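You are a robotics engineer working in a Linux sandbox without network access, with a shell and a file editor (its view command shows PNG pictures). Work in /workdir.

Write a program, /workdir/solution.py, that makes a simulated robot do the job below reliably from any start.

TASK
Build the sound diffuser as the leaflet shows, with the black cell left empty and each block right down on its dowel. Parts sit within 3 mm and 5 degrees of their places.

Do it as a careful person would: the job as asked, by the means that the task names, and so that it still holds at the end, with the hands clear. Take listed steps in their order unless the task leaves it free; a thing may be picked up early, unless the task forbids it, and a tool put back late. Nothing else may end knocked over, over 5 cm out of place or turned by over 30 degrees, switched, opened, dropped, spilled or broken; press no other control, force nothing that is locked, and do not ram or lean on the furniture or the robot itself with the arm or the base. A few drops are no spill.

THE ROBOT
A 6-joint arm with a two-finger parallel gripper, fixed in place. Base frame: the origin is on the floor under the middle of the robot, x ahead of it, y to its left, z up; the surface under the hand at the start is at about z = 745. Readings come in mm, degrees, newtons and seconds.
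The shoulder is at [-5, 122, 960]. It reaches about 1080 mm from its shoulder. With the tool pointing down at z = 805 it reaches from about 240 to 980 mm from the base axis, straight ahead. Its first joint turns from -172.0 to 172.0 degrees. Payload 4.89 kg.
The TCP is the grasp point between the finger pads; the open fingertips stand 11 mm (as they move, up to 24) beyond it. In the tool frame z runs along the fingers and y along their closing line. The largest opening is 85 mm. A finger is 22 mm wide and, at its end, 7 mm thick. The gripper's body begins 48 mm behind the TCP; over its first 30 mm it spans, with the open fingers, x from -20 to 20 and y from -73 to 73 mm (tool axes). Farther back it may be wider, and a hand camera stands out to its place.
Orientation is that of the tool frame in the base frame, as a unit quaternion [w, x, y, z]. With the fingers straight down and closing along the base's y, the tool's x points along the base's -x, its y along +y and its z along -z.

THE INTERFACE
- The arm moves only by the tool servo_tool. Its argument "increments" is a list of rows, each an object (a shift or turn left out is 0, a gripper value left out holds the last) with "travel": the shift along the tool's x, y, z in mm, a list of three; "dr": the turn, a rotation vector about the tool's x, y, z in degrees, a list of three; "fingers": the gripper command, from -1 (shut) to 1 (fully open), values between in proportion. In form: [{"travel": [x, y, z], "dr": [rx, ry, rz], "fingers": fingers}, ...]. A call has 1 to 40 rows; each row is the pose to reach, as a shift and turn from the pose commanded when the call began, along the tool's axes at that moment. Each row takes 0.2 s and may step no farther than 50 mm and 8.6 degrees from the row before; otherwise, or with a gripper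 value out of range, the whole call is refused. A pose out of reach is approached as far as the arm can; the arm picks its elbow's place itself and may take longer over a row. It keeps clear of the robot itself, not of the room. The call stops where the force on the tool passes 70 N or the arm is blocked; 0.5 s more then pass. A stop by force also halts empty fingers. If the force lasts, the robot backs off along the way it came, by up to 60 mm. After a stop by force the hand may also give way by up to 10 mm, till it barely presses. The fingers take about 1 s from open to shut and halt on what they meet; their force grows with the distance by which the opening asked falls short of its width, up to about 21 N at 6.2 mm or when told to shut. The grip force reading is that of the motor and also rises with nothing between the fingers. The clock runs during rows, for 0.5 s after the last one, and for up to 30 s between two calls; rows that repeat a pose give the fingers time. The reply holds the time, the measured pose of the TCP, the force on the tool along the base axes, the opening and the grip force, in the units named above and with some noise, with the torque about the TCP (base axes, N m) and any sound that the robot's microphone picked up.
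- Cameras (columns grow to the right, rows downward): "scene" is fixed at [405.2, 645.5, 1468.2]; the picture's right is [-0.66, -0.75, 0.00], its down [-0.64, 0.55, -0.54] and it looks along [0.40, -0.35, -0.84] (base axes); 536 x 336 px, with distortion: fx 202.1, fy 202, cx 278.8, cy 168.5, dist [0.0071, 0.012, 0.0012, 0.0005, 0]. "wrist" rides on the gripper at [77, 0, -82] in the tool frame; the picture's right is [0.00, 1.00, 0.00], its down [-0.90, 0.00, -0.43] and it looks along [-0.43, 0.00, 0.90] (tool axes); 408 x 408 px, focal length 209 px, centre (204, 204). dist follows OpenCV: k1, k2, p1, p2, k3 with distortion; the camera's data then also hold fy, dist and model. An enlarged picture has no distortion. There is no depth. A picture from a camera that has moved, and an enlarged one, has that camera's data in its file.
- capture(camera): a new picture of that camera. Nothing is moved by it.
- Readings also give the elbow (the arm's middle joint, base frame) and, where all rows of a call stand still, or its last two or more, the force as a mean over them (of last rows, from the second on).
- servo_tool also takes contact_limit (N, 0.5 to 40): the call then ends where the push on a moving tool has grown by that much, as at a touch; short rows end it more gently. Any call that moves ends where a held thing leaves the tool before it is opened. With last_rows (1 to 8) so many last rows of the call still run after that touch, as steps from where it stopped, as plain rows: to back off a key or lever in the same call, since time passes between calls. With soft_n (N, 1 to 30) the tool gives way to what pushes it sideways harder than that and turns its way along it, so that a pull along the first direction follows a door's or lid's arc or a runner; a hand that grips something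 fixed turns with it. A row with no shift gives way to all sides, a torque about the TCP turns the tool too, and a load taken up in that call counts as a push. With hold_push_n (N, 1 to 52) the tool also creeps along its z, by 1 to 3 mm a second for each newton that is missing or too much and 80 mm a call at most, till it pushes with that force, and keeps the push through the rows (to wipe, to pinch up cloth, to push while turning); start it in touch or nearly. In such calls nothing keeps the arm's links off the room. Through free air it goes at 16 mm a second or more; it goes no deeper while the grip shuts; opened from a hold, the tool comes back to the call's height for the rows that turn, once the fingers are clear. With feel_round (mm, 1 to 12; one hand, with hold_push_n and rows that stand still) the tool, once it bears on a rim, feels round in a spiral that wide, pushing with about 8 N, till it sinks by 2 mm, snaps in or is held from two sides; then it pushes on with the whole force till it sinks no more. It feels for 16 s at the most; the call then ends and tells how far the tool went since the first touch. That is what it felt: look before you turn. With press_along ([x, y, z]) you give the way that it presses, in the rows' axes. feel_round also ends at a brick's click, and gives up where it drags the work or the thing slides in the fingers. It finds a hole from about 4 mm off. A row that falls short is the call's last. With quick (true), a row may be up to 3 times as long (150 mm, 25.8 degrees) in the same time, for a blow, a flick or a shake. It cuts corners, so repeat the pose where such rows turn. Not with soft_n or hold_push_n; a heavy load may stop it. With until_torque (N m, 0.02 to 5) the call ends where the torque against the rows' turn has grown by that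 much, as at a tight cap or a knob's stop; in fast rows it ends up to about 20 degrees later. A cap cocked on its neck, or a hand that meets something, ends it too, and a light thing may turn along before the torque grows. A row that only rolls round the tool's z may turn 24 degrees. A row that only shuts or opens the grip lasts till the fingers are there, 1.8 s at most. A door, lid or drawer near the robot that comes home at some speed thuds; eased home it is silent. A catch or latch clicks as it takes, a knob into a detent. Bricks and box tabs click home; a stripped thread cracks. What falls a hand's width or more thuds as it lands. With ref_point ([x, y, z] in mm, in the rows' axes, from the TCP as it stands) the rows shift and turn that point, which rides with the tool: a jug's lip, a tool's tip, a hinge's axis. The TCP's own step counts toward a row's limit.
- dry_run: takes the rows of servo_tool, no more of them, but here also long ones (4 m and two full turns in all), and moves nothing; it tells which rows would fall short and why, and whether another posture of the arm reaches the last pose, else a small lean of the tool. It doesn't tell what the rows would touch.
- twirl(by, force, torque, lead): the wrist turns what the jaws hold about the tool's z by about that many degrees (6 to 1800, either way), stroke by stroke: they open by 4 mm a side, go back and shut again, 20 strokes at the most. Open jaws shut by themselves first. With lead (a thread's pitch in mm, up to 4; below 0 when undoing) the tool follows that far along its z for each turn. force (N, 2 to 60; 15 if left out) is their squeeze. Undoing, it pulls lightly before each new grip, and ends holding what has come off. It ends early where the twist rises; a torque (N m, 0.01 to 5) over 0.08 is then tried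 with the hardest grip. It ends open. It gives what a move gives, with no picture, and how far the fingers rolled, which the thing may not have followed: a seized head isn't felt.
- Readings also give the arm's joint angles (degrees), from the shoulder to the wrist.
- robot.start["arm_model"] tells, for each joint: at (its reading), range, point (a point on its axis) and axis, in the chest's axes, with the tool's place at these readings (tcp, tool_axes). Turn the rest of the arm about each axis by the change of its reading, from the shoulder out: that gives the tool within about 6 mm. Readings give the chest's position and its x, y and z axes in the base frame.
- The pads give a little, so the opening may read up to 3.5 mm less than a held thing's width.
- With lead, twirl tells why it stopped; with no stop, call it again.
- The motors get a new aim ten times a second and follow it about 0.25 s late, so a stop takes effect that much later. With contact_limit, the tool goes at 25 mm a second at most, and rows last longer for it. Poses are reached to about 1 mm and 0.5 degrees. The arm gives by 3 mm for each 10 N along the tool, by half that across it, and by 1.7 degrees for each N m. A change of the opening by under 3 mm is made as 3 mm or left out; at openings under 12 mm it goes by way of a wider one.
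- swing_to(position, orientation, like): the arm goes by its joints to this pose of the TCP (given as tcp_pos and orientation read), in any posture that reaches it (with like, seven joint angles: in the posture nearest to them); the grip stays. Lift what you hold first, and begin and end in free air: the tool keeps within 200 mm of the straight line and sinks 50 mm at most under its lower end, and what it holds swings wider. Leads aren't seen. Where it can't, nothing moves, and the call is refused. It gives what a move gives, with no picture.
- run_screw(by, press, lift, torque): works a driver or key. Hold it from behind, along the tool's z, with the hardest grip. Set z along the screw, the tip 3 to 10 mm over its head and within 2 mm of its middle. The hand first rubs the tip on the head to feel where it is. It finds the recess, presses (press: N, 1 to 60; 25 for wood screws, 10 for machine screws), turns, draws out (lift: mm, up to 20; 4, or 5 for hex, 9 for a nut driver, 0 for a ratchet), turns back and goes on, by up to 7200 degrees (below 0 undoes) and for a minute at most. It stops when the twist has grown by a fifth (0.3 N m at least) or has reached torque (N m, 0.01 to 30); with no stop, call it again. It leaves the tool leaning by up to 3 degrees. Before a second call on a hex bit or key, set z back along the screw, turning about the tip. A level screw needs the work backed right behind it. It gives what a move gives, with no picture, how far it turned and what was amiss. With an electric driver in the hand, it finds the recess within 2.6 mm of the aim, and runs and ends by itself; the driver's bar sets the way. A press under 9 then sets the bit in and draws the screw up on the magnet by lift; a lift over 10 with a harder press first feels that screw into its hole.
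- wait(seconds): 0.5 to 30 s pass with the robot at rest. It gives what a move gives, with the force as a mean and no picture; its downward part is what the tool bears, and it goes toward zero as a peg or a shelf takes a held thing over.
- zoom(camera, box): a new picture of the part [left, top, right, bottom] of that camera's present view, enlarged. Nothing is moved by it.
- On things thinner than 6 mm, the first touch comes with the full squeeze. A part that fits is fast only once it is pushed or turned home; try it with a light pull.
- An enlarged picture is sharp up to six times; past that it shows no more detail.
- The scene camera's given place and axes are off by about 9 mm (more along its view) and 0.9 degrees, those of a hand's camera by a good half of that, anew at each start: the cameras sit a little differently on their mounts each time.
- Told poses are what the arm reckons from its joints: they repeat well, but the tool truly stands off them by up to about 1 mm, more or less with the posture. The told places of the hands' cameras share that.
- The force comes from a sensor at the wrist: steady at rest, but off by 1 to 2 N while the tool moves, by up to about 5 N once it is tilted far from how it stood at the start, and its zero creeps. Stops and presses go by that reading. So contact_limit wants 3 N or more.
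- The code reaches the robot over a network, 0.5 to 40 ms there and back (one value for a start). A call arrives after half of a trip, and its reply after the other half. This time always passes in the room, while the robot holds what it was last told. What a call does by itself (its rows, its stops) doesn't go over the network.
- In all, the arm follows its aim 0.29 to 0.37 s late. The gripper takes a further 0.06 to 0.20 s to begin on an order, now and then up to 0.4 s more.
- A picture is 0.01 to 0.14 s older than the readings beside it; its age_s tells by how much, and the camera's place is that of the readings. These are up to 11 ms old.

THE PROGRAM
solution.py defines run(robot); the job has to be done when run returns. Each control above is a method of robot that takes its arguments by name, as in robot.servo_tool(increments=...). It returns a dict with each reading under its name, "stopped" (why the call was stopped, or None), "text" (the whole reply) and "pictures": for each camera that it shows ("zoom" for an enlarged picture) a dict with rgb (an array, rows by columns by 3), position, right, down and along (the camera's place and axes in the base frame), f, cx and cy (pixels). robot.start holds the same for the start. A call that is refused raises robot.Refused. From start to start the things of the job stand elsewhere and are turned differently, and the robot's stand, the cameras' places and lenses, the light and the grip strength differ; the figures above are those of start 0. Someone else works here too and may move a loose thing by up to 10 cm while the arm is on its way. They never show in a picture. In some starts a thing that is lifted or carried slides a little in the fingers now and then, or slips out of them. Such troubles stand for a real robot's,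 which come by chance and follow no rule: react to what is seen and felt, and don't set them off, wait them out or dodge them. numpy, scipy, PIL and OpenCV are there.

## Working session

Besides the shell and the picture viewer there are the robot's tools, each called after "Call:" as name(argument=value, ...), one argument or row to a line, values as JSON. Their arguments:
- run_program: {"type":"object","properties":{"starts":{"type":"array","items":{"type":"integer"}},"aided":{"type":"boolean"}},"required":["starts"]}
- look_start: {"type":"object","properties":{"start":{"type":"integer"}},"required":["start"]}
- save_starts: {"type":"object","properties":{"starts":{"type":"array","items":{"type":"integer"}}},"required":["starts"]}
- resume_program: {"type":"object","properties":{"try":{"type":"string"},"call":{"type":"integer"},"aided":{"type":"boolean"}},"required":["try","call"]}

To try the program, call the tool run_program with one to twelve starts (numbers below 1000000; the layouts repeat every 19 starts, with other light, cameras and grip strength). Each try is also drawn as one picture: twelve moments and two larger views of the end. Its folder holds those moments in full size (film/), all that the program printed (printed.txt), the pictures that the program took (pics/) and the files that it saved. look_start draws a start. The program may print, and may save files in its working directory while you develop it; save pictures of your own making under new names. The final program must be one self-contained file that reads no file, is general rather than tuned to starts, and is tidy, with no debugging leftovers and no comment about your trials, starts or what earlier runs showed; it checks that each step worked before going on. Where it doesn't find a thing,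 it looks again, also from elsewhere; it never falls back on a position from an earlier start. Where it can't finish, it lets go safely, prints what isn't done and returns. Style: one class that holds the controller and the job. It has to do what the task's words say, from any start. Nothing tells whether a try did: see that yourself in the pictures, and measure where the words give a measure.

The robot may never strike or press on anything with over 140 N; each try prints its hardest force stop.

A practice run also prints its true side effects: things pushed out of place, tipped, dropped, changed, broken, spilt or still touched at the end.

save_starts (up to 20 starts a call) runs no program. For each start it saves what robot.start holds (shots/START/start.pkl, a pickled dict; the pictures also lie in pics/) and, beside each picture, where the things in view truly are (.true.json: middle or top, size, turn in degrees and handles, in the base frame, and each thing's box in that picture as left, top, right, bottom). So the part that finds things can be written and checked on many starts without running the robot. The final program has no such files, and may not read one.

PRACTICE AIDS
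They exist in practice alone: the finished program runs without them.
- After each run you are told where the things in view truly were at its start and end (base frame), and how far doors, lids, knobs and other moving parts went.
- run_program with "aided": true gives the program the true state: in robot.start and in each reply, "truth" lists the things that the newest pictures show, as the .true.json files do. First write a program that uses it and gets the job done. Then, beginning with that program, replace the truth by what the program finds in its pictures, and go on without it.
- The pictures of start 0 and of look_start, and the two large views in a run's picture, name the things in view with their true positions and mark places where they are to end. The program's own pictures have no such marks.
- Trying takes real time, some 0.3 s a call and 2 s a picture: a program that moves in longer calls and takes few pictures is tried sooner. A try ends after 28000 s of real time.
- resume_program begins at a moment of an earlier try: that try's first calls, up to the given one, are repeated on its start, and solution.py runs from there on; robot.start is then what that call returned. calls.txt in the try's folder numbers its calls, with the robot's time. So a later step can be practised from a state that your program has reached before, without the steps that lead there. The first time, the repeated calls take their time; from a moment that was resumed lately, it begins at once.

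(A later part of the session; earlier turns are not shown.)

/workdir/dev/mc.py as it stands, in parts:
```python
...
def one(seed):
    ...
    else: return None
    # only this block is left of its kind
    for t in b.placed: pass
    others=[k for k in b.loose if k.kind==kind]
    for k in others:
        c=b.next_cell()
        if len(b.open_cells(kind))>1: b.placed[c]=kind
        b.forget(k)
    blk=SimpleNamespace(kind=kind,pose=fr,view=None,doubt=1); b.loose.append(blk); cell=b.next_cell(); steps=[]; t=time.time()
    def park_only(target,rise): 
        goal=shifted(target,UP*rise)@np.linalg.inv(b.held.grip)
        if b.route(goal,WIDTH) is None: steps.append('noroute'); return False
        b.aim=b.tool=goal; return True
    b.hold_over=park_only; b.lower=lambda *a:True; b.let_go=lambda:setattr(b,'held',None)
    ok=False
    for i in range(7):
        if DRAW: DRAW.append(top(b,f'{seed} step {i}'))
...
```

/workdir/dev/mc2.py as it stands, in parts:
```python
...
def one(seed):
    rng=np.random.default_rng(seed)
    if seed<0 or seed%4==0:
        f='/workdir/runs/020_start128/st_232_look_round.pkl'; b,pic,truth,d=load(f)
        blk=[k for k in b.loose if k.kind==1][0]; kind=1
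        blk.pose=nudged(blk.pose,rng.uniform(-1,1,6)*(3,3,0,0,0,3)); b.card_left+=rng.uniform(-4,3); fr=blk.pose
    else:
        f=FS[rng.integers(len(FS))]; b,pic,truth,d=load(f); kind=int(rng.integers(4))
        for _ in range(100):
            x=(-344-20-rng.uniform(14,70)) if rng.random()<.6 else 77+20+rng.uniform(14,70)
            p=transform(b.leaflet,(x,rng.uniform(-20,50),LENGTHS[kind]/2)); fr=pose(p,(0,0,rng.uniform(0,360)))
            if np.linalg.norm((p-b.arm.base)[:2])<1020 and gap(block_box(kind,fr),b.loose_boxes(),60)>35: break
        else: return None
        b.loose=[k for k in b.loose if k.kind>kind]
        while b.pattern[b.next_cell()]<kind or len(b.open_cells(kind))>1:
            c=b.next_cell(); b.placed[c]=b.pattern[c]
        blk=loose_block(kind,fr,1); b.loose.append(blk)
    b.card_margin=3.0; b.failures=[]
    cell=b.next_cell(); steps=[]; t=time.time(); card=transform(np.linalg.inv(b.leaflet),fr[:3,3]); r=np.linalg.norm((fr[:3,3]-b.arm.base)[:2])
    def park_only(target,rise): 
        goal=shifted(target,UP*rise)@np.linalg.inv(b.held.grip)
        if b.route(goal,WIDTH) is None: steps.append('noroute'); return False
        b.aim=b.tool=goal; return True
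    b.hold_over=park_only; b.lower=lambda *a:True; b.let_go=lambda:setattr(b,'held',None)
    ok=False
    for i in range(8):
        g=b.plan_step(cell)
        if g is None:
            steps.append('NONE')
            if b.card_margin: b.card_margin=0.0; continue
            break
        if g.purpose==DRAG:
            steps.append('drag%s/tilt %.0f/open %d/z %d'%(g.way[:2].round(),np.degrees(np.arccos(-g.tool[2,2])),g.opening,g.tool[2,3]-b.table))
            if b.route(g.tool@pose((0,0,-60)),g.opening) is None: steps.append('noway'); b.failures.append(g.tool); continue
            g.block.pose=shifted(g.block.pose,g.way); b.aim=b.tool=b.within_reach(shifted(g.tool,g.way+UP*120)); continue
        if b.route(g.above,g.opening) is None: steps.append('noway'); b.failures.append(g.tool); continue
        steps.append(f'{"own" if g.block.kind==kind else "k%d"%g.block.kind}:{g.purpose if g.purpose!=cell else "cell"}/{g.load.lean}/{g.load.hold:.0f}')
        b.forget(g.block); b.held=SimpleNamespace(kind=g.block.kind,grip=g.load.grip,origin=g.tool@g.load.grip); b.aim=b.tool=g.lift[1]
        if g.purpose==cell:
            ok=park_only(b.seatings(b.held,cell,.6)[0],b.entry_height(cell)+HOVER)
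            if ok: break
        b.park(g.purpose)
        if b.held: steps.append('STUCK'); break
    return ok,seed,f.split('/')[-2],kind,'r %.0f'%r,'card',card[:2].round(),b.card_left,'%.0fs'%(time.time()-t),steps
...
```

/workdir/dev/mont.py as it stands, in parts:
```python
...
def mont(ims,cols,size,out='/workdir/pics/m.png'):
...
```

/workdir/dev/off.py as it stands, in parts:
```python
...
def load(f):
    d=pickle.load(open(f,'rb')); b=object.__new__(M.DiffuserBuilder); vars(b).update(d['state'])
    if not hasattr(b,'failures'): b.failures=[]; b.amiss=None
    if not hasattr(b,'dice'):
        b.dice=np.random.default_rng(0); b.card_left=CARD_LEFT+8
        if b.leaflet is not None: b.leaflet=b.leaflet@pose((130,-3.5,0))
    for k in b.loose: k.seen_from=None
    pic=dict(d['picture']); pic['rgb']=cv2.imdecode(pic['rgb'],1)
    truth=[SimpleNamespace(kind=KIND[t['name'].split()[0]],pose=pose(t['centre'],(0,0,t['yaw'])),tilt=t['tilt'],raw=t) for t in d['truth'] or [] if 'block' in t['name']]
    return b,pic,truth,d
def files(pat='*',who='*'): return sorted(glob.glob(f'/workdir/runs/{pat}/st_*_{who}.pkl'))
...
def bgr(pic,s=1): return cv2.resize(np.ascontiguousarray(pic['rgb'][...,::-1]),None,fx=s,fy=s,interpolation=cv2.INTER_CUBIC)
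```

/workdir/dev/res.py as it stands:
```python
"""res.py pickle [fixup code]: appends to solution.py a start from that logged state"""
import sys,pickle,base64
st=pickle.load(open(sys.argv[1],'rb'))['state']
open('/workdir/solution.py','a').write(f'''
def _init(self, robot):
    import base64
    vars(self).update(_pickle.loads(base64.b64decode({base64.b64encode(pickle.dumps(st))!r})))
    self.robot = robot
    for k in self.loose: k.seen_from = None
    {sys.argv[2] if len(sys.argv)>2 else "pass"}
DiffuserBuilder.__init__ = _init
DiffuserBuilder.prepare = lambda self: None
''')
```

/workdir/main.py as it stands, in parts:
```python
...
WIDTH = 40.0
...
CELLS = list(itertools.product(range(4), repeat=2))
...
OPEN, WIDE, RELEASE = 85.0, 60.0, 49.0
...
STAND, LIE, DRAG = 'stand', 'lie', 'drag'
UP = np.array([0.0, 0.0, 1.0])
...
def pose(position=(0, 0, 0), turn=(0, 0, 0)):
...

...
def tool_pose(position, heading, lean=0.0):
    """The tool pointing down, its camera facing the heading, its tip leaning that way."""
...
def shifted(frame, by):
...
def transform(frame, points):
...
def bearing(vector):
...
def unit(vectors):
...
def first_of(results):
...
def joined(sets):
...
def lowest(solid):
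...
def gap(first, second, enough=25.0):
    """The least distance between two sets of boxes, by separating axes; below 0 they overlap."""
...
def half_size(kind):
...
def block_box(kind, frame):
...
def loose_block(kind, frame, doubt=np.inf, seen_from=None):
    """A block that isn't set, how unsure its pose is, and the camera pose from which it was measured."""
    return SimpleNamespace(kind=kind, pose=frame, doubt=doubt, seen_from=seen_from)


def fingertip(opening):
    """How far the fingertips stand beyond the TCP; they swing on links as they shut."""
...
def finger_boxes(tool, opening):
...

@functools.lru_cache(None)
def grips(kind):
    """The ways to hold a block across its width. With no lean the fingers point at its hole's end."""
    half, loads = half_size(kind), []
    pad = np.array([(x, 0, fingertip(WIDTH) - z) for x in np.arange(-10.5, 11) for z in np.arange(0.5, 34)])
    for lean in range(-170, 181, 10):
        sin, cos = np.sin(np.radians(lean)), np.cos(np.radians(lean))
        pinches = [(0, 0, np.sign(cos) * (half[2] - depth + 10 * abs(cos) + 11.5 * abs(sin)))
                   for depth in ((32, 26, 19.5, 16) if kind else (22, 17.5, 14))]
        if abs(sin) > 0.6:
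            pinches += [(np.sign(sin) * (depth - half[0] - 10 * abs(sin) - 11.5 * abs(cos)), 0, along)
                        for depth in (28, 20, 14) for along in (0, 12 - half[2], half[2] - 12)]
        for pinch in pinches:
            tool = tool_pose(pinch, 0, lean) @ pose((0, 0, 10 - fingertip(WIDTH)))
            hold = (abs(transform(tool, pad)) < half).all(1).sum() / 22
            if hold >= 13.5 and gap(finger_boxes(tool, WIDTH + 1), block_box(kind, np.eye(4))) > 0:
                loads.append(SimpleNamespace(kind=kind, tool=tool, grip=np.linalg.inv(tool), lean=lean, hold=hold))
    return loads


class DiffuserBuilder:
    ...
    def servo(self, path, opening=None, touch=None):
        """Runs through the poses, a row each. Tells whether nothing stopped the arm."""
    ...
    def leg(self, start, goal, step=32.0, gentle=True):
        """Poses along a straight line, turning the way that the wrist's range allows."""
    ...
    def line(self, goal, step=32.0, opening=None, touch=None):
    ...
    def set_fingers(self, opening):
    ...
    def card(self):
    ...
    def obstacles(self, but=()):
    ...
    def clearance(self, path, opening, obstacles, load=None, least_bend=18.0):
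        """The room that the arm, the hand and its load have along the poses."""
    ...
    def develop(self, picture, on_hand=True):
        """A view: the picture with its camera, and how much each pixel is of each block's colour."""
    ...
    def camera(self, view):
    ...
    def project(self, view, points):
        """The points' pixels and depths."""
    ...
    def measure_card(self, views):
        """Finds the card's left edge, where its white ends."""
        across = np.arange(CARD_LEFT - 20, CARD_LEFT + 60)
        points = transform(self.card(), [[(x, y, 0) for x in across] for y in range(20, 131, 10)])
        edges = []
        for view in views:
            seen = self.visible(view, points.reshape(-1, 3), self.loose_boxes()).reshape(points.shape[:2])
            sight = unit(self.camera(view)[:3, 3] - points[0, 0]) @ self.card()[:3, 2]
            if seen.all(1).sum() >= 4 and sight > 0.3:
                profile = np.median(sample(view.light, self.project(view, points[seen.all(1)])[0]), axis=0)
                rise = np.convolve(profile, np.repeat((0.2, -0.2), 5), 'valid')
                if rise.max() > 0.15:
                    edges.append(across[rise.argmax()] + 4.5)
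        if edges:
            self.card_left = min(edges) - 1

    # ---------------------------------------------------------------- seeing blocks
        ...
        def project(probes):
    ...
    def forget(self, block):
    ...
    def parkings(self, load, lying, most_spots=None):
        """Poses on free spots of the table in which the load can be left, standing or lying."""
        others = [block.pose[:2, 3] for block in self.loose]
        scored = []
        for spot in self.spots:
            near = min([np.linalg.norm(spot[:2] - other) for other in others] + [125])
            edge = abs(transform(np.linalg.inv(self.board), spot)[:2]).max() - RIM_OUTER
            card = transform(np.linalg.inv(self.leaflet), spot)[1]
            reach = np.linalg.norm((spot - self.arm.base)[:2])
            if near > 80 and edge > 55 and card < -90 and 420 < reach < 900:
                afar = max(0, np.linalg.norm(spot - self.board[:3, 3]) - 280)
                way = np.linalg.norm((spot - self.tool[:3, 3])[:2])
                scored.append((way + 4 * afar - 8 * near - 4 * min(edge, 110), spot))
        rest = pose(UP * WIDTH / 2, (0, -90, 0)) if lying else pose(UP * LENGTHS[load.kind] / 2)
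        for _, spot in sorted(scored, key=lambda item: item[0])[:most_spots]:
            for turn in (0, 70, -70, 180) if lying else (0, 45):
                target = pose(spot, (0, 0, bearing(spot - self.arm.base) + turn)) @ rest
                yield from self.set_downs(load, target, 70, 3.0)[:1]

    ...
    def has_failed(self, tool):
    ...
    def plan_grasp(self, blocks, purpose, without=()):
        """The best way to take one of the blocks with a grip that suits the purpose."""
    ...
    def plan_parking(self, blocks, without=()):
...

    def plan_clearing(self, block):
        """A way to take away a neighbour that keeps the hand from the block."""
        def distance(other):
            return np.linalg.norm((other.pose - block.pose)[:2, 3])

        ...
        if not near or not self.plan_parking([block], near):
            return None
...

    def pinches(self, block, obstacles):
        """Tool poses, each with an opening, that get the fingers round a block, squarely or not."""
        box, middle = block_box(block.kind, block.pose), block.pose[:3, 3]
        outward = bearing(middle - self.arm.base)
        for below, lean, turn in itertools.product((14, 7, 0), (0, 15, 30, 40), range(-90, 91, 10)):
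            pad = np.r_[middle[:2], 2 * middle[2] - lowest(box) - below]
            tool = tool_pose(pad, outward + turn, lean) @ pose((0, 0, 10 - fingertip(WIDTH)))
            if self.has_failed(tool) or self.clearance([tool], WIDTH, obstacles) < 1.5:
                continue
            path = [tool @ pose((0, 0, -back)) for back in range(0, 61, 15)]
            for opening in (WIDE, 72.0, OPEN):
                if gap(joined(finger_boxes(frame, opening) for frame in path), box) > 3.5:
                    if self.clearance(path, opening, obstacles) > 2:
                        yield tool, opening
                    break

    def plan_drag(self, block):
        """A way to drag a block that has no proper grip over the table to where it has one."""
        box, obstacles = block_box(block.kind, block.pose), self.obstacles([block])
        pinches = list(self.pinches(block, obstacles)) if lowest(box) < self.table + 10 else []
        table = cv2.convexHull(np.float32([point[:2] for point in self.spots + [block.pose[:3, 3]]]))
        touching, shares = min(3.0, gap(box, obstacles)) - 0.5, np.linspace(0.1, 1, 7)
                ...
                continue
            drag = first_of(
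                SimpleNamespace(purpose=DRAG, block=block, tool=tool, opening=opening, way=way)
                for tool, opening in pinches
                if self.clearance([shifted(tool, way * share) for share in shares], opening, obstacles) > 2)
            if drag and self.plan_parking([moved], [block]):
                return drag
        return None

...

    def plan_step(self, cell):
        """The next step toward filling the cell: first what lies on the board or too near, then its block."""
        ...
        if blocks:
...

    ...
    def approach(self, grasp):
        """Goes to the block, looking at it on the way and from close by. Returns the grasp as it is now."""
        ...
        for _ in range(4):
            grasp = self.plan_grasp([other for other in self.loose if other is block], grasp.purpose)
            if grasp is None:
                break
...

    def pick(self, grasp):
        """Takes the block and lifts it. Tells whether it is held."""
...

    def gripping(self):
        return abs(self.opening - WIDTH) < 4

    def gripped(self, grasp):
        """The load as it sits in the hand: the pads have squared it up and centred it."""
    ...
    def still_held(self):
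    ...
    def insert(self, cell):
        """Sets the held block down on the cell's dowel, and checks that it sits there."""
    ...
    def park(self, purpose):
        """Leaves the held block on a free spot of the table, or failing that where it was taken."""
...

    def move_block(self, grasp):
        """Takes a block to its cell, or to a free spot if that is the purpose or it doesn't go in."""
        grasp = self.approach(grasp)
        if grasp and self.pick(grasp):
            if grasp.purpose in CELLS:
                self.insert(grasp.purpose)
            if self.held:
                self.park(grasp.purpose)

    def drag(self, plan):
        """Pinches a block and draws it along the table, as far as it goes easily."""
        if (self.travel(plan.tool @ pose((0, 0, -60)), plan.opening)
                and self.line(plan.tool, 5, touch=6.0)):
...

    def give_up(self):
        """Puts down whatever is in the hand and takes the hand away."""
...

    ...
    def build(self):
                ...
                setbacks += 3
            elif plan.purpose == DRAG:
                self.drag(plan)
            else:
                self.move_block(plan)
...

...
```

```bash
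cd /workdir; python3 - <<'EOF'
s=open('main.py').read()
def rep(a,b):
    global s
    assert s.count(a)==1,(s.count(a),a)
    s=s.replace(a,b)
rep('''@functools.lru_cache(None)
def grips(kind):
    """The ways to hold a block across its width. With no lean the fingers point at its hole's end."""
    half, loads = half_size(kind), []
    pad = np.array([(x, 0, fingertip(WIDTH) - z) for x in np.arange(-10.5, 11) for z in np.arange(0.5, 34)])
''','''PAD = np.array([(x, 0, fingertip(WIDTH) - z) for x in np.arange(-10.5, 11) for z in np.arange(0.5, 34)])


def hold_on(kind, tool):
    """How deep the pads lie on a block on average, for a tool pose in the block's frame."""
    return (abs(transform(tool, PAD)) < half_size(kind)).all(1).sum() / 22


@functools.lru_cache(None)
def grips(kind):
    """The ways to hold a block across its width. With no lean the fingers point at its hole's end."""
    half, loads = half_size(kind), []
''')
rep('''            hold = (abs(transform(tool, pad)) < half).all(1).sum() / 22
''','''            hold = hold_on(kind, tool)
''')
a=s.index('    def pinches(self'); b=s.index('    def plan_drag(self')
s=s[:a]+'''    def pinches(self, block, obstacles):
        """Tool poses, each with an opening, that get the fingers round a block or its near edge, the best first."""
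        box, middle = block_box(block.kind, block.pose), block.pose[:3, 3]
        square = bearing(block.pose[:3, abs(block.pose[2, :3]).argmin()])
        ways = itertools.product(range(-40, 41, 10), (0, 8, 14, 20), (14, 7, 0), (0, 15, 30, 40, 50))
        ways = sorted(ways, key=lambda way: np.abs(way) @ (1, 1.5, -1, 0.3))
        for (askew, short, below, lean), quarter in itertools.product(ways, range(0, 360, 90)):
            pad = pose(np.r_[middle[:2], 2 * middle[2] - lowest(box) - below], (0, 0, square + quarter + askew))
            tool = pad @ tool_pose((-short, 0, 0), 0, lean) @ pose((0, 0, 10 - fingertip(WIDTH)))
            if (pad[:3, 0] @ unit(middle - self.arm.base) < -0.1 or self.has_failed(tool)
                    or hold_on(block.kind, np.linalg.inv(block.pose) @ tool) < 5
                    or self.clearance([tool], WIDTH, obstacles) < 1.5):
                continue
            path = [tool @ pose((0, 0, -back)) for back in range(0, 61, 15)]
            for opening in (47.0, 53.0, WIDE, 72.0, OPEN):
                if gap(joined(finger_boxes(frame, opening) for frame in path), box) > 3:
                    if self.clearance(path, opening, obstacles) > 2:
                        yield SimpleNamespace(purpose=DRAG, block=block, tool=tool, above=path[-1], opening=opening)
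                    break

'''+s[b:]
rep('''        pinches = list(self.pinches(block, obstacles)) if lowest(box) < self.table + 10 else []
''','''        pinches = list(itertools.islice(self.pinches(block, obstacles), 40)) if lowest(box) < self.table + 10 else []
''')
rep('''            drag = first_of(
                SimpleNamespace(purpose=DRAG, block=block, tool=tool, opening=opening, way=way)
                for tool, opening in pinches
                if self.clearance([shifted(tool, way * share) for share in shares], opening, obstacles) > 2)
            if drag and self.plan_parking([moved], [block]):
                return drag
''','''            drag = first_of(pinch for pinch in pinches if self.clearance(
                [shifted(pinch.tool, way * share) for share in shares], pinch.opening, obstacles) > 2)
            if drag and self.plan_parking([moved], [block]):
                drag.way = way
                return drag
''')
rep('''            grasp = self.plan_grasp([other for other in self.loose if other is block], grasp.purpose)
''','''            blocks = [other for other in self.loose if other is block]
            grasp = (first_of(map(self.plan_drag, blocks)) if grasp.purpose == DRAG
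                     else self.plan_grasp(blocks, grasp.purpose))
''')
a=s.index('    def pick(self'); b=s.index('    def gripping(self')
s=s[:a]+'''    def close_on(self, grasp):
        """Goes in to the block and shuts the fingers. Tells whether the way in was free."""
        if abs(self.opening - grasp.opening) > 3:
            self.set_fingers(grasp.opening)
        path = self.leg(self.aim, grasp.above, 5, False) + self.leg(grasp.above, grasp.tool, 5, False)
        free = self.servo(path, touch=6.0)
        if free:
            self.set_fingers(0)
        return free

    def withdraw(self, grasp):
        """Leaves a block that wasn't lifted, to look for it anew."""
        self.set_fingers(grasp.opening)
        self.line(self.aim @ np.linalg.inv(grasp.tool) @ grasp.above)
        self.failures.append(grasp.tool)
        self.forget(grasp.block)
        self.amiss = grasp.block.pose[:3, 3]

    def pick(self, grasp):
        """Takes the block and lifts it. Tells whether it is held."""
        if not (self.close_on(grasp) and self.gripping()):
            self.withdraw(grasp)
            return False
        self.forget(grasp.block)
        self.held = self.gripped(grasp)
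        self.servo(self.leg(self.aim, grasp.lift[0], 5, False) + self.leg(*grasp.lift, 26))
        return self.still_held()

    def drag(self, pinch):
        """Pinches a block and draws it along the table, as far as it goes easily."""
        if self.close_on(pinch) and self.opening > 20:
            self.line(shifted(self.aim, pinch.way + 2 * UP), 5, touch=10.0)
        self.withdraw(pinch)

'''+s[b:]
a=s.index('    def move_block(self'); b=s.index('    def give_up(self')
s=s[:a]+'''    def move_block(self, grasp):
        """Takes a block to its cell, or to a free spot if that is the purpose or it doesn't go in."""
        grasp = self.approach(grasp)
        if grasp and grasp.purpose == DRAG:
            self.drag(grasp)
        elif grasp and self.pick(grasp):
            if grasp.purpose in CELLS:
                self.insert(grasp.purpose)
            if self.held:
                self.park(grasp.purpose)

'''+s[b:]
rep('''            elif plan.purpose == DRAG:
                self.drag(plan)
''','')
open('main.py','w').write(s)
EOF
cd dev; time OMP_NUM_THREADS=1 python3 mc2.py 160
```

```text
128 40 ok 18 steps Counter({2: 18})
other 116 ok 112 steps Counter({1: 101, 2: 8, 3: 2, 4: 1})
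False 0 020_start128 1 r 1008 card [-378.   31.] -345.25354956962974 2s ['NONE', 'NONE']
False 20 020_start128 1 r 1006 card [-379.   28.] -348.8072332692703 2s ['NONE', 'NONE']
False 30 014_start102 0 r 1007 card [-383.   21.] -339.5 2s ['NONE', 'NONE']
False 36 020_start128 1 r 1006 card [-379.   28.] -345.75201412842387 3s ['NONE', 'NONE']
False 40 020_start128 1 r 1009 card [-380.   31.] -346.17021775735316 2s ['NONE', 'NONE']
False 44 020_start128 1 r 1005 card [-378.   27.] -348.35868310250254 2s ['NONE', 'NONE']
False 48 020_start128 1 r 1007 card [-380.   29.] -345.37109900842466 3s ['NONE', 'NONE']
False 52 020_start128 1 r 1009 card [-380.   30.] -346.71358212519056 2s ['NONE', 'NONE']
False 56 020_start128 1 r 1007 card [-376.   31.] -345.2535818058168 2s ['NONE', 'NONE']
True 57 014_start102 2 r 1004 card [-389.   14.] -339.5 1s ['k3:stand/20/30', 'own:stand/50/16', 'own:cell/0/32']
False 60 020_start128 1 r 1005 card [-376.   29.] -342.72270780531653 3s ['NONE', 'NONE']
False 65 014_start105 0 r 991 card [-399.   40.] -336.5 2s ['NONE', 'NONE']
False 68 020_start128 1 r 1009 card [-381.   30.] -348.58833853831356 2s ['NONE', 'NONE']
False 72 020_start128 1 r 1008 card [-376.   32.] -345.48684513618304 2s ['NONE', 'NONE']
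False 80 020_start128 1 r 1007 card [-376.   31.] -345.0330628009914 2s ['NONE', 'NONE']
False 85 020_start118 0 r 942 card [-404.   13.] -338.5 2s ['NONE', 'NONE']
False 88 020_start128 1 r 1007 card [-380.   28.] -348.29019489110476 2s ['NONE', 'NONE']
False 92 020_start128 1 r 1007 card [-377.   30.] -349.25495856214314 2s ['NONE', 'NONE']
False 96 020_start128 1 r 1010 card [-381.   31.] -348.851146300281 2s ['NONE', 'NONE']
True 103 017_start114 1 r 919 card [112.  40.] -337.5 1s ['k3:stand/0/32', 'own:stand/40/22', 'own:cell/0/32']
False 108 020_start128 1 r 1010 card [-380.   32.] -346.1646888767362 2s ['NONE', 'NONE']
False 116 020_start128 1 r 1007 card [-382.   28.] -347.3988577680868 2s ['NONE', 'NONE']
False 120 020_start128 1 r 1008 card [-377.   32.] -345.69724828418947 2s ['NONE', 'NONE']
False 124 020_start128 1 r 1010 card [-381.   31.] -348.2496988568977 2s ['NONE', 'NONE']
False 126 014_start108 0 r 772 card [115.  49.] -338.5 5s ['NONE', 'NONE']
False 140 020_start128 1 r 1009 card [-380.   31.] -346.2190949539587 2s ['NONE', 'NONE']
False 144 020_start128 1 r 1008 card [-377.   32.] -342.9096451892089 2s ['NONE', 'NONE']
False 156 020_start128 1 r 1004 card [-376.   28.] -342.97303223519395 3s ['NONE', 'NONE']
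True 157 014_start100 1 r 518 card [113.  30.] -337.5 4s ['noway', 'k3:stand/0/32', 'own:stand/-40/17', 'own:cell/0/32']
real	0m49.926s
user	1m38.257s
sys	0m0.156s
```

```bash
cd /workdir/dev; cat > why.py <<'EOF'
from off import *
b,pic,truth,d=load('../runs/020_start128/st_232_look_round.pkl')
blk=[k for k in b.loose if k.kind==1][0]
obst=b.obstacles([blk]); box=block_box(1,blk.pose)
P=list(b.pinches(blk,obst)); print(len(P))
for p in P[:12]: print(p.tool[:3,3],bearing(-p.tool[:3,0]),np.degrees(np.arccos(-p.tool[2,2])),p.opening,hold_on(1,np.linalg.inv(blk.pose)@p.tool))
table = cv2.convexHull(np.float32([point[:2] for point in b.spots + [blk.pose[:3, 3]]]))
touching, shares = min(3.0, gap(box, obst)) - 0.5, np.linspace(0.1, 1, 7)
inward = bearing(b.arm.base - blk.pose[:3, 3]); print('touch',touching,gap(box,obst))
for length, turn in itertools.product((60, 110, 170), sorted(range(-180, 180, 30), key=abs)):
    way = transform(pose(turn=(0, 0, inward + turn)), (length, 0, 0))
    moved = loose_block(1, shifted(blk.pose, way))
    swept = joined(block_box(1, shifted(blk.pose, way * share)) for share in shares)
    print(length,turn,way.round(),'in',cv2.pointPolygonTest(table, moved.pose[:2, 3].tolist(), True).__round__(),'swept %.1f'%gap(swept,obst),'pinch',[round(b.clearance([shifted(p.tool, way * share) for share in shares], p.opening, obst),1) for p in P[:5]],'park',bool(b.plan_parking([moved],[blk])))
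EOF
OMP_NUM_THREADS=1 python3 why.py
```

```text
4
[902.15 524.93 806.66] -14.961180364110595 40.000000000000014 47.0 8.136363636363637
[896.35 526.48 799.66] -14.961180364110595 40.000000000000014 47.0 8.227272727272727
[900.66 525.33 805.12] -14.961180364110595 50.0 47.0 7.818181818181818
[893.97 521.8  798.12] -4.961180364110607 50.0 53.0 8.818181818181818
touch 2.5 6.632619581164647
60 0 [-51. -31.   0.] in 91 swept -13.7 pinch [-3.0, -12.1, -10.1, -15.0] park True
60 -30 [-60.  -1.   0.] in 104 swept 4.9 pinch [-8.0, -13.7, -12.4, -18.1] park True
60 30 [-29. -52.   0.] in 66 swept -30.3 pinch [-2.8, -3.9, -5.0, -9.1] park True
60 -60 [-52.  29.   0.] in 101 swept 9.4 pinch [-10.5, -11.7, -11.7, -12.3] park True
60 60 [  1. -60.   0.] in 35 swept -31.8 pinch [-20.0, -21.5, -28.1, -24.5] park False
60 -90 [-31.  51.   0.] in 75 swept 11.7 pinch [-20.1, -23.5, -22.9, -21.1] park False
60 90 [ 31. -51.   0.] in 6 swept -16.2 pinch [-25.9, -24.4, -24.4, -39.6] park False
60 -120 [-1. 60.  0.] in 54 swept 12.6 pinch [-inf, -inf, -inf, -27.4] park False
60 120 [ 52. -29.   0.] in -12 swept -8.0 pinch [-inf, -inf, -inf, -24.2] park False
60 -150 [29. 52.  0.] in 23 swept 11.9 pinch [-inf, -inf, -inf, -inf] park False
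60 150 [60.  1.  0.] in -15 swept 6.9 pinch [-inf, -inf, -inf, -inf] park False
60 -180 [51. 31.  0.] in -2 swept 9.8 pinch [-inf, -inf, -inf, -inf] park False
110 0 [-94. -57.   0.] in 129 swept -12.5 pinch [-8.8, -13.4, -12.7, -15.2] park True
110 -30 [-110.   -2.    0.] in 153 swept -3.0 pinch [-18.1, -16.6, -17.9, -22.7] park True
110 30 [-53. -96.   0.] in 83 swept -29.9 pinch [-2.5, -3.4, -6.4, -12.6] park True
110 -60 [-96.  53.   0.] in 96 swept 11.7 pinch [-10.5, -12.2, -12.2, -8.9] park True
110 60 [   2. -110.    0.] in 26 swept -31.7 pinch [-23.0, -24.9, -37.9, -24.5] park False
110 -90 [-57.  94.   0.] in 44 swept -12.7 pinch [-inf, -inf, -inf, -29.4] park False
110 90 [ 57. -94.   0.] in -25 swept -12.8 pinch [-26.6, -27.8, -27.7, -40.0] park False
110 -120 [ -2. 110.   0.] in 10 swept 17.6 pinch [-inf, -inf, -inf, -inf] park False
110 120 [ 96. -53.   0.] in -58 swept -8.0 pinch [-inf, -inf, -inf, -inf] park False
110 -150 [53. 96.  0.] in 3 swept 16.4 pinch [-inf, -inf, -inf, -inf] park False
110 150 [110.   2.   0.] in -64 swept 7.1 pinch [-inf, -inf, -inf, -inf] park False
110 -180 [94. 57.  0.] in -40 swept 12.5 pinch [-inf, -inf, -inf, -inf] park False
170 0 [-146.  -88.    0.] in 176 swept -13.4 pinch [-29.0, -24.4, -29.5, -21.2] park True
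170 -30 [-170.   -3.    0.] in 175 swept -7.6 pinch [-23.0, -30.0, -35.4, -22.3] park True
170 30 [ -82. -149.    0.] in 104 swept -30.2 pinch [-2.7, -6.9, -9.8, -16.5] park True
170 -60 [-149.   82.    0.] in 88 swept 14.5 pinch [-20.0, -22.3, -22.3, -6.2] park True
170 60 [   3. -170.    0.] in 17 swept -31.7 pinch [-23.0, -24.9, -35.8, -24.5] park False
170 -90 [-88. 146.   0.] in 7 swept -43.7 pinch [-inf, -inf, -inf, -27.5] park False
170 90 [  88. -146.    0.] in -63 swept -23.6 pinch [-35.1, -33.6, -29.3, -37.1] park False
170 -120 [ -3. 170.   0.] in -46 swept 23.6 pinch [-inf, -inf, -inf, -inf] park False
170 120 [149. -82.   0.] in -115 swept -8.0 pinch [-inf, -inf, -inf, -inf] park False
170 -150 [ 82. 149.   0.] in -57 swept 21.7 pinch [-inf, -inf, -inf, -inf] park False
170 150 [170.   3.   0.] in -123 swept 7.3 pinch [-inf, -inf, -inf, -inf] park False
170 -180 [146.  88.   0.] in -87 swept 15.7 pinch [-inf, -inf, -inf, -inf] park False
```

```bash
cd /workdir; python3 - <<'EOF'
s=open('main.py').read()
def rep(a,b):
    global s
    assert s.count(a)==1,(s.count(a),a)
    s=s.replace(a,b)
a=s.index('    def plan_clearing(self'); b=s.index('    def pinches(self')
s=s[:a]+'''    def plan_clearing(self, block, plan):
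        """A way to take away a neighbour that stands in the way of a plan for the block."""
        def distance(other):
            return np.linalg.norm((other.pose - block.pose)[:2, 3])

        near = sorted((other for other in self.loose if other is not block and distance(other) < 230), key=distance)
        if not near or not plan([block], near):
            return None
        near.sort(key=lambda other: not plan([block], [other]))
        return first_of(self.plan_parking([other]) for other in near)

'''+s[b:]
a=s.index('    def plan_drag(self'); b=s.index('    def plan_step(self')
s=s[:a]+'''    def drag_way(self, block, without):
        """A pinch, with the way along which it draws a block over the table to where it has a proper grip."""
        box, obstacles = block_box(block.kind, block.pose), self.obstacles([block, *without])
        pinches = list(itertools.islice(self.pinches(block, obstacles), 40))
        table = cv2.convexHull(np.float32([point[:2] for point in self.spots + [block.pose[:3, 3]]]))
        touching, shares = min(3.0, gap(box, obstacles)) - 0.5, np.linspace(0.1, 1, 7)
        inward = bearing(self.arm.base - block.pose[:3, 3])
        for length, turn in itertools.product((60, 110, 170), sorted(range(-180, 180, 15), key=abs)):
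            way = transform(pose(turn=(0, 0, inward + turn)), (length, 0, 0))
            moved = loose_block(block.kind, shifted(block.pose, way))
            swept = joined(block_box(block.kind, shifted(block.pose, way * share)) for share in shares)
            if cv2.pointPolygonTest(table, moved.pose[:2, 3].tolist(), False) < 0 or gap(swept, obstacles) < touching:
                continue
            drag = first_of(pinch for pinch in pinches if self.clearance(
                [shifted(pinch.tool, way * share) for share in shares], pinch.opening, obstacles) > 2)
            if drag and self.plan_parking([moved], [block, *without]):
                drag.way = way
                return drag
        return None

    def plan_drag(self, blocks, without=()):
        return first_of(self.drag_way(block, without) for block in blocks
                        if lowest(block_box(block.kind, block.pose)) < self.table + 10)

    def plan_move(self, blocks):
        """A way to lift or else drag one of the blocks to a free spot, or to make room for that."""
        return first_of(plan(blocks) or first_of(self.plan_clearing(block, plan) for block in blocks)
                        for plan in (self.plan_parking, self.plan_drag))

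'''+s[b:]
rep('''            grasp = (first_of(map(self.plan_drag, blocks)) if grasp.purpose == DRAG
                     else self.plan_grasp(blocks, grasp.purpose))
''','''            grasp = self.plan_drag(blocks) if grasp.purpose == DRAG else self.plan_grasp(blocks, grasp.purpose)
''')
open('main.py','w').write(s)
EOF
cd dev; time OMP_NUM_THREADS=1 python3 mc2.py 160
cat > card.py <<'EOF'
from off import *
from mont import mont
ims=[]
for run in sys.argv[1:]:
    last=load(files(run,'approach')[0])[0]
    for f in files(run,'survey')+files(run,'approach'):
        b,pic,truth,d=load(f); b.leaflet=last.leaflet; v=b.develop(pic); b.card_left=-365; b.measure_card([v])
        if b.card_left==-365: continue
        im=bgr(pic,3)
        for x,c in((-338,(0,255,0)),(b.card_left,(0,0,255))):
            p=(b.project(v,transform(b.card(),[(x,20,0),(x,130,0)]))[0]+.5)*3-.5
            cv2.line(im,tuple(np.int32(p[0]).tolist()),tuple(np.int32(p[1]).tolist()),c,1,cv2.LINE_AA)
        u,w=np.clip(np.int32(p.mean(0)),200,1024); im=im[w-200:w+200,u-200:u+200].copy()
        cv2.putText(im,f'{f.split("/")[-1][3:]} {b.card_left}',(5,20),0,.6,(0,0,255)); ims.append(im); print(f,b.card_left)
mont(ims[:8],4,400)
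EOF
OMP_NUM_THREADS=1 python3 card.py 020_start128
```

```text
128 40 ok 27 steps Counter({2: 18, 3: 9})
other 116 ok 116 steps Counter({1: 101, 2: 8, 3: 5, 4: 2})
False 0 020_start128 1 r 1008 card [-378.   31.] -345.25354956962974 23s ['k2:stand/0/32', 'k2:stand/0/32', 'k2:stand/0/32', 'k2:stand/0/32', 'k2:stand/0/32', 'k2:stand/0/32', 'k2:stand/0/32', 'k2:stand/0/32']
False 20 020_start128 1 r 1006 card [-379.   28.] -348.8072332692703 22s ['k2:stand/0/32', 'k2:stand/0/32', 'k2:stand/0/32', 'k2:stand/0/32', 'k2:stand/0/32', 'k2:stand/0/32', 'k2:stand/0/32', 'k2:stand/0/32']
True 30 014_start102 0 r 1007 card [-383.   21.] -339.5 10s ['k1:stand/0/32', 'k3:stand/20/30', 'drag[-54.  26.]/tilt 30/open 60/z 40', 'own:cell/20/14']
True 36 020_start128 1 r 1006 card [-379.   28.] -345.75201412842387 5s ['k2:stand/0/32', 'drag[-60.  -1.]/tilt 40/open 60/z 61', 'own:cell/20/17']
False 40 020_start128 1 r 1009 card [-380.   31.] -346.17021775735316 23s ['k2:stand/0/32', 'k2:stand/0/32', 'k2:stand/0/32', 'k2:stand/0/32', 'k2:stand/0/32', 'k2:stand/0/32', 'k2:stand/0/32', 'k2:stand/0/32']
False 44 020_start128 1 r 1005 card [-378.   27.] -348.35868310250254 23s ['k2:stand/0/32', 'k2:stand/0/32', 'k2:stand/0/32', 'k2:stand/0/32', 'k2:stand/0/32', 'k2:stand/0/32', 'k2:stand/0/32', 'k2:stand/0/32']
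True 48 020_start128 1 r 1007 card [-380.   29.] -345.37109900842466 5s ['k2:stand/0/32', 'drag[-60.  -1.]/tilt 50/open 60/z 60', 'own:cell/20/17']
False 52 020_start128 1 r 1009 card [-380.   30.] -346.71358212519056 23s ['k2:stand/0/32', 'k2:stand/0/32', 'k2:stand/0/32', 'k2:stand/0/32', 'k2:stand/0/32', 'k2:stand/0/32', 'k2:stand/0/32', 'k2:stand/0/32']
False 56 020_start128 1 r 1007 card [-376.   31.] -345.2535818058168 22s ['k3:stand/30/30', 'k3:stand/0/32', 'k3:stand/0/32', 'k3:stand/0/32', 'k3:stand/0/32', 'k3:stand/0/32', 'k3:stand/0/32', 'k3:stand/0/32']
True 57 014_start102 2 r 1004 card [-389.   14.] -339.5 1s ['k3:stand/20/30', 'own:stand/50/16', 'own:cell/0/32']
True 60 020_start128 1 r 1005 card [-376.   29.] -342.72270780531653 5s ['k2:stand/0/32', 'drag[-60.  -1.]/tilt 50/open 60/z 60', 'own:cell/20/17']
True 65 014_start105 0 r 991 card [-399.   40.] -336.5 9s ['k3:stand/0/32', 'drag[-45.  40.]/tilt 30/open 72/z 40', 'own:cell/20/14']
True 68 020_start128 1 r 1009 card [-381.   30.] -348.58833853831356 5s ['k2:stand/0/32', 'drag[-60.  -1.]/tilt 50/open 60/z 60', 'own:cell/20/17']
False 72 020_start128 1 r 1008 card [-376.   32.] -345.48684513618304 22s ['k3:stand/30/30', 'k3:stand/0/32', 'k3:stand/0/32', 'k3:stand/0/32', 'k3:stand/0/32', 'k3:stand/0/32', 'k3:stand/0/32', 'k3:stand/0/32']
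False 80 020_start128 1 r 1007 card [-376.   31.] -345.0330628009914 23s ['k3:stand/30/30', 'k3:stand/0/32', 'k3:stand/0/32', 'k3:stand/0/32', 'k3:stand/0/32', 'k3:stand/0/32', 'k3:stand/0/32', 'k3:stand/0/32']
True 85 020_start118 0 r 942 card [-404.   13.] -338.5 8s ['k3:stand/0/32', 'drag[-47. -38.]/tilt 30/open 53/z 26', 'own:cell/0/17']
True 88 020_start128 1 r 1007 card [-380.   28.] -348.29019489110476 5s ['k2:stand/0/32', 'drag[-60.  -1.]/tilt 40/open 60/z 61', 'own:cell/20/17']
False 92 020_start128 1 r 1007 card [-377.   30.] -349.25495856214314 21s ['k2:stand/0/32', 'k2:stand/0/32', 'k2:stand/0/32', 'k2:stand/0/32', 'k2:stand/0/32', 'k2:stand/0/32', 'k2:stand/0/32', 'k2:stand/0/32']
False 96 020_start128 1 r 1010 card [-381.   31.] -348.851146300281 23s ['k2:stand/0/32', 'k2:stand/0/32', 'k2:stand/0/32', 'k2:stand/0/32', 'k2:stand/0/32', 'k2:stand/0/32', 'k2:stand/0/32', 'k2:stand/0/32']
True 103 017_start114 1 r 919 card [112.  40.] -337.5 1s ['k3:stand/0/32', 'own:stand/40/22', 'own:cell/0/32']
True 108 020_start128 1 r 1010 card [-380.   32.] -346.1646888767362 5s ['k2:stand/0/32', 'drag[-60.  -1.]/tilt 50/open 60/z 60', 'own:cell/20/17']
True 116 020_start128 1 r 1007 card [-382.   28.] -347.3988577680868 5s ['k2:stand/0/32', 'drag[-60.  -1.]/tilt 40/open 60/z 61', 'own:cell/20/17']
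False 120 020_start128 1 r 1008 card [-377.   32.] -345.69724828418947 22s ['k3:stand/30/30', 'k3:stand/0/32', 'k3:stand/0/32', 'k3:stand/0/32', 'k3:stand/0/32', 'k3:stand/0/32', 'k3:stand/0/32', 'k3:stand/0/32']
False 124 020_start128 1 r 1010 card [-381.   31.] -348.2496988568977 23s ['k2:stand/0/32', 'k2:stand/0/32', 'k2:stand/0/32', 'k2:stand/0/32', 'k2:stand/0/32', 'k2:stand/0/32', 'k2:stand/0/32', 'k2:stand/0/32']
True 126 014_start108 0 r 772 card [115.  49.] -338.5 10s ['k3:stand/0/32', 'drag[-60.   3.]/tilt 15/open 47/z 28', 'own:cell/0/17']
False 140 020_start128 1 r 1009 card [-380.   31.] -346.2190949539587 24s ['k2:stand/0/32', 'k2:stand/0/32', 'k2:stand/0/32', 'k2:stand/0/32', 'k2:stand/0/32', 'k2:stand/0/32', 'k2:stand/0/32', 'k2:stand/0/32']
True 144 020_start128 1 r 1008 card [-377.   32.] -342.9096451892089 5s ['k2:stand/0/32', 'drag[-60.  -1.]/tilt 50/open 60/z 60', 'own:cell/20/17']
True 156 020_start128 1 r 1004 card [-376.   28.] -342.97303223519395 6s ['k2:stand/0/32', 'drag[-58.  15.]/tilt 50/open 60/z 60', 'own:cell/20/17']
True 157 014_start100 1 r 518 card [113.  30.] -337.5 5s ['noway', 'k3:stand/0/32', 'own:stand/-40/17', 'own:cell/0/32']
/workdir/runs/020_start128/st_033_survey.pkl -338.5
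/workdir/runs/020_start128/st_039_survey.pkl -345.5
/workdir/runs/020_start128/st_043_survey.pkl -337.5
real	3m29.804s
user	6m56.516s
sys	0m0.225s
```

View /workdir/pics/m.png

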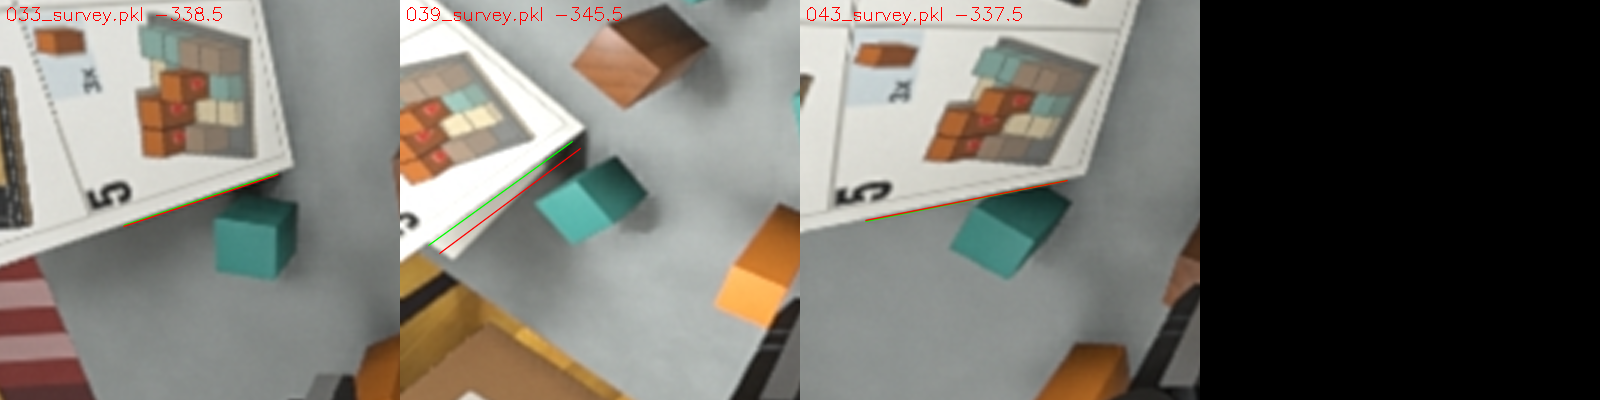

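```bash
cd /workdir; python3 - <<'EOF'
s=open('main.py').read()
def rep(a,b):
    global s
    assert s.count(a)==1,(s.count(a),a)
    s=s.replace(a,b)
rep('''        """Finds the card's left edge, where its white ends."""''','''        """Finds the card's left edge, where its white ends, best in views that don't show its rear leg."""''')
rep('''            sight = unit(self.camera(view)[:3, 3] - points[0, 0]) @ self.card()[:3, 2]
            if seen.all(1).sum() >= 4 and sight > 0.3:
''','''            rightward, _, facing = unit(self.camera(view)[:3, 3] - points[0, 40]) @ self.card()[:3, :3]
            if seen.all(1).sum() >= 4 and facing > 0.3:
''')
rep('''                    edges.append(across[rise.argmax()] + 4.5)
        if edges:
            self.card_left = min(edges) - 1
''','''                    edges.append((rightward < 0, across[rise.argmax()] + 4.5))
        if edges:
            self.card_left = min(edges)[1] - 1
''')
rep('''    """A block that isn't set, how unsure its pose is, and the camera pose from which it was measured."""
    return SimpleNamespace(kind=kind, pose=frame, doubt=doubt, seen_from=seen_from)
''','''    """A block that isn't set: its pose, how unsure that is, from where it was measured, and its extra berth."""
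    return SimpleNamespace(kind=kind, pose=frame, doubt=doubt, seen_from=seen_from, berth=0.0)
''')
rep('''        others = [block.pose[:2, 3] for block in self.loose]
        scored = []
        for spot in self.spots:
            near = min([np.linalg.norm(spot[:2] - other) for other in others] + [125])
''','''        scored = []
        for spot in self.spots:
            near = min([np.linalg.norm(spot[:2] - block.pose[:2, 3]) - block.berth for block in self.loose] + [125])
''')
rep('''        near.sort(key=lambda other: not plan([block], [other]))
        return first_of''','''        for other in near[::-1]:
            fewer = [kept for kept in near if kept is not other]
            if fewer and plan([block], fewer):
                near = fewer
        block.berth = 100.0
        return first_of''')
open('main.py','w').write(s)
s=open('dev/off.py').read()
s=s.replace("for k in b.loose: k.seen_from=None","for k in b.loose: k.seen_from=None; k.berth=getattr(k,'berth',0.0)")
open('dev/off.py','w').write(s)
s=open('dev/res.py').read()
s=s.replace("for k in self.loose: k.seen_from = None","for k in self.loose: k.seen_from = None; k.berth = getattr(k, 'berth', 0.0)")
open('dev/res.py','w').write(s)
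s=open('dev/mc.py').read()
s=s.replace("blk=SimpleNamespace(kind=kind,pose=fr,view=None,doubt=1)","blk=loose_block(kind,fr,1)")
open('dev/mc.py','w').write(s)
s=open('dev/mc2.py').read()
s=s.replace("            if b.card_margin: b.card_margin=0.0; continue\n","").replace("b.card_left+=rng.uniform(-4,3)","b.card_left+=rng.uniform(-4,9)")
open('dev/mc2.py','w').write(s)
EOF
cd dev; time OMP_NUM_THREADS=1 python3 mc2.py 160
```

```text
128 40 ok 34 steps Counter({2: 33, 3: 1})
other 116 ok 116 steps Counter({1: 101, 2: 8, 3: 5, 4: 2})
False 20 020_start128 1 r 1006 card [-379.   28.] -348.2134332143591 25s ['k2:stand/0/32', 'k2:stand/0/32', 'k2:stand/0/32', 'k2:stand/0/32', 'k2:stand/0/32', 'k2:stand/0/32', 'k2:stand/0/32', 'k2:stand/0/32']
True 30 014_start102 0 r 1007 card [-383.   21.] -339.5 12s ['k1:stand/0/32', 'k3:stand/20/30', 'drag[-54.  26.]/tilt 30/open 60/z 40', 'own:cell/20/14']
False 44 020_start128 1 r 1005 card [-378.   27.] -347.3804114760762 26s ['k2:stand/0/32', 'k2:stand/0/32', 'k2:stand/0/32', 'k2:stand/0/32', 'k2:stand/0/32', 'k2:stand/0/32', 'k2:stand/0/32', 'k2:stand/0/32']
True 57 014_start102 2 r 1004 card [-389.   14.] -339.5 1s ['k3:stand/20/30', 'own:stand/50/16', 'own:cell/0/32']
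True 65 014_start105 0 r 991 card [-399.   40.] -336.5 8s ['k3:stand/0/32', 'drag[-45.  40.]/tilt 30/open 72/z 40', 'own:cell/20/14']
True 68 020_start128 1 r 1009 card [-381.   30.] -347.80691442829664 4s ['k2:stand/0/32', 'drag[-60.  -1.]/tilt 50/open 60/z 60', 'own:cell/20/17']
True 85 020_start118 0 r 942 card [-404.   13.] -338.5 5s ['k3:stand/0/32', 'drag[-47. -38.]/tilt 30/open 53/z 26', 'own:cell/0/17']
False 92 020_start128 1 r 1007 card [-377.   30.] -349.04492304398013 22s ['k2:stand/0/32', 'k2:stand/0/32', 'k2:stand/0/32', 'k2:stand/0/32', 'k2:stand/0/32', 'k2:stand/0/32', 'k2:stand/0/32', 'k2:stand/0/32']
False 96 020_start128 1 r 1010 card [-381.   31.] -348.2949859862362 25s ['k2:stand/0/32', 'k2:stand/0/32', 'k2:stand/0/32', 'k2:stand/0/32', 'k2:stand/0/32', 'k2:stand/0/32', 'k2:stand/0/32', 'k2:stand/0/32']
True 103 017_start114 1 r 919 card [112.  40.] -337.5 1s ['k3:stand/0/32', 'own:stand/40/22', 'own:cell/0/32']
False 120 020_start128 1 r 1008 card [-377.   32.] -342.43774681349475 27s ['k2:stand/0/32', 'k2:stand/0/32', 'k2:stand/0/32', 'k2:stand/0/32', 'k2:stand/0/32', 'k2:stand/0/32', 'k2:stand/0/32', 'k2:stand/0/32']
False 124 020_start128 1 r 1010 card [-381.   31.] -347.17801216281003 25s ['k2:stand/0/32', 'k2:stand/0/32', 'k2:stand/0/32', 'k2:stand/0/32', 'k2:stand/0/32', 'k2:stand/0/32', 'k2:stand/0/32', 'k2:stand/0/32']
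True 126 014_start108 0 r 772 card [115.  49.] -338.5 9s ['k3:stand/0/32', 'drag[-60.   3.]/tilt 15/open 47/z 28', 'own:cell/0/17']
True 157 014_start100 1 r 518 card [113.  30.] -337.5 4s ['noway', 'k3:stand/0/32', 'own:stand/-40/17', 'own:cell/0/32']
real	2m2.136s
user	3m59.352s
sys	0m0.188s
```

```bash
cd /workdir/dev; sed -i "s/        b.park(g.purpose)$/        b.park(g.purpose)\n        if len(sys.argv)>2: print('from',g.block.pose[:2,3],'to',b.loose[-1].pose[:2,3],[(k.kind,k.pose[:2,3].round().tolist(),k.berth) for k in b.loose])/" mc2.py; OMP_NUM_THREADS=1 python3 mc2.py 120 120 2>&1 | head -8 | cut -c1-400
```

```text
from [793.26 479.83] to [707.17 567.62] [(2, [604.0, 564.0], 0.0), (2, [620.0, 665.0], 0.0), (3, [845.0, 643.0], 0.0), (3, [677.0, 54.0], 0.0), (3, [777.0, 91.0], 0.0), (2, [671.0, -28.0], 0.0), (1, [926.0, 517.0], 100.0), (2, [707.0, 568.0], 0.0)]
from [707.17 567.62] to [707.17 567.62] [(2, [604.0, 564.0], 0.0), (2, [620.0, 665.0], 0.0), (3, [845.0, 643.0], 0.0), (3, [677.0, 54.0], 0.0), (3, [777.0, 91.0], 0.0), (2, [671.0, -28.0], 0.0), (1, [926.0, 517.0], 100.0), (2, [707.0, 568.0], 0.0)]
from [707.17 567.62] to [707.17 567.62] [(2, [604.0, 564.0], 0.0), (2, [620.0, 665.0], 0.0), (3, [845.0, 643.0], 0.0), (3, [677.0, 54.0], 0.0), (3, [777.0, 91.0], 0.0), (2, [671.0, -28.0], 0.0), (1, [926.0, 517.0], 100.0), (2, [707.0, 568.0], 0.0)]
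from [707.17 567.62] to [707.17 567.62] [(2, [604.0, 564.0], 0.0), (2, [620.0, 665.0], 0.0), (3, [845.0, 643.0], 0.0), (3, [677.0, 54.0], 0.0), (3, [777.0, 91.0], 0.0), (2, [671.0, -28.0], 0.0), (1, [926.0, 517.0], 100.0), (2, [707.0, 568.0], 0.0)]
from [707.17 567.62] to [707.17 567.62] [(2, [604.0, 564.0], 0.0), (2, [620.0, 665.0], 0.0), (3, [845.0, 643.0], 0.0), (3, [677.0, 54.0], 0.0), (3, [777.0, 91.0], 0.0), (2, [671.0, -28.0], 0.0), (1, [926.0, 517.0], 100.0), (2, [707.0, 568.0], 0.0)]
from [707.17 567.62] to [707.17 567.62] [(2, [604.0, 564.0], 0.0), (2, [620.0, 665.0], 0.0), (3, [845.0, 643.0], 0.0), (3, [677.0, 54.0], 0.0), (3, [777.0, 91.0], 0.0), (2, [671.0, -28.0], 0.0), (1, [926.0, 517.0], 100.0), (2, [707.0, 568.0], 0.0)]
from [707.17 567.62] to [707.17 567.62] [(2, [604.0, 564.0], 0.0), (2, [620.0, 665.0], 0.0), (3, [845.0, 643.0], 0.0), (3, [677.0, 54.0], 0.0), (3, [777.0, 91.0], 0.0), (2, [671.0, -28.0], 0.0), (1, [926.0, 517.0], 100.0), (2, [707.0, 568.0], 0.0)]
from [707.17 567.62] to [707.17 567.62] [(2, [604.0, 564.0], 0.0), (2, [620.0, 665.0], 0.0), (3, [845.0, 643.0], 0.0), (3, [677.0, 54.0], 0.0), (3, [777.0, 91.0], 0.0), (2, [671.0, -28.0], 0.0), (1, [926.0, 517.0], 100.0), (2, [707.0, 568.0], 0.0)]
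```

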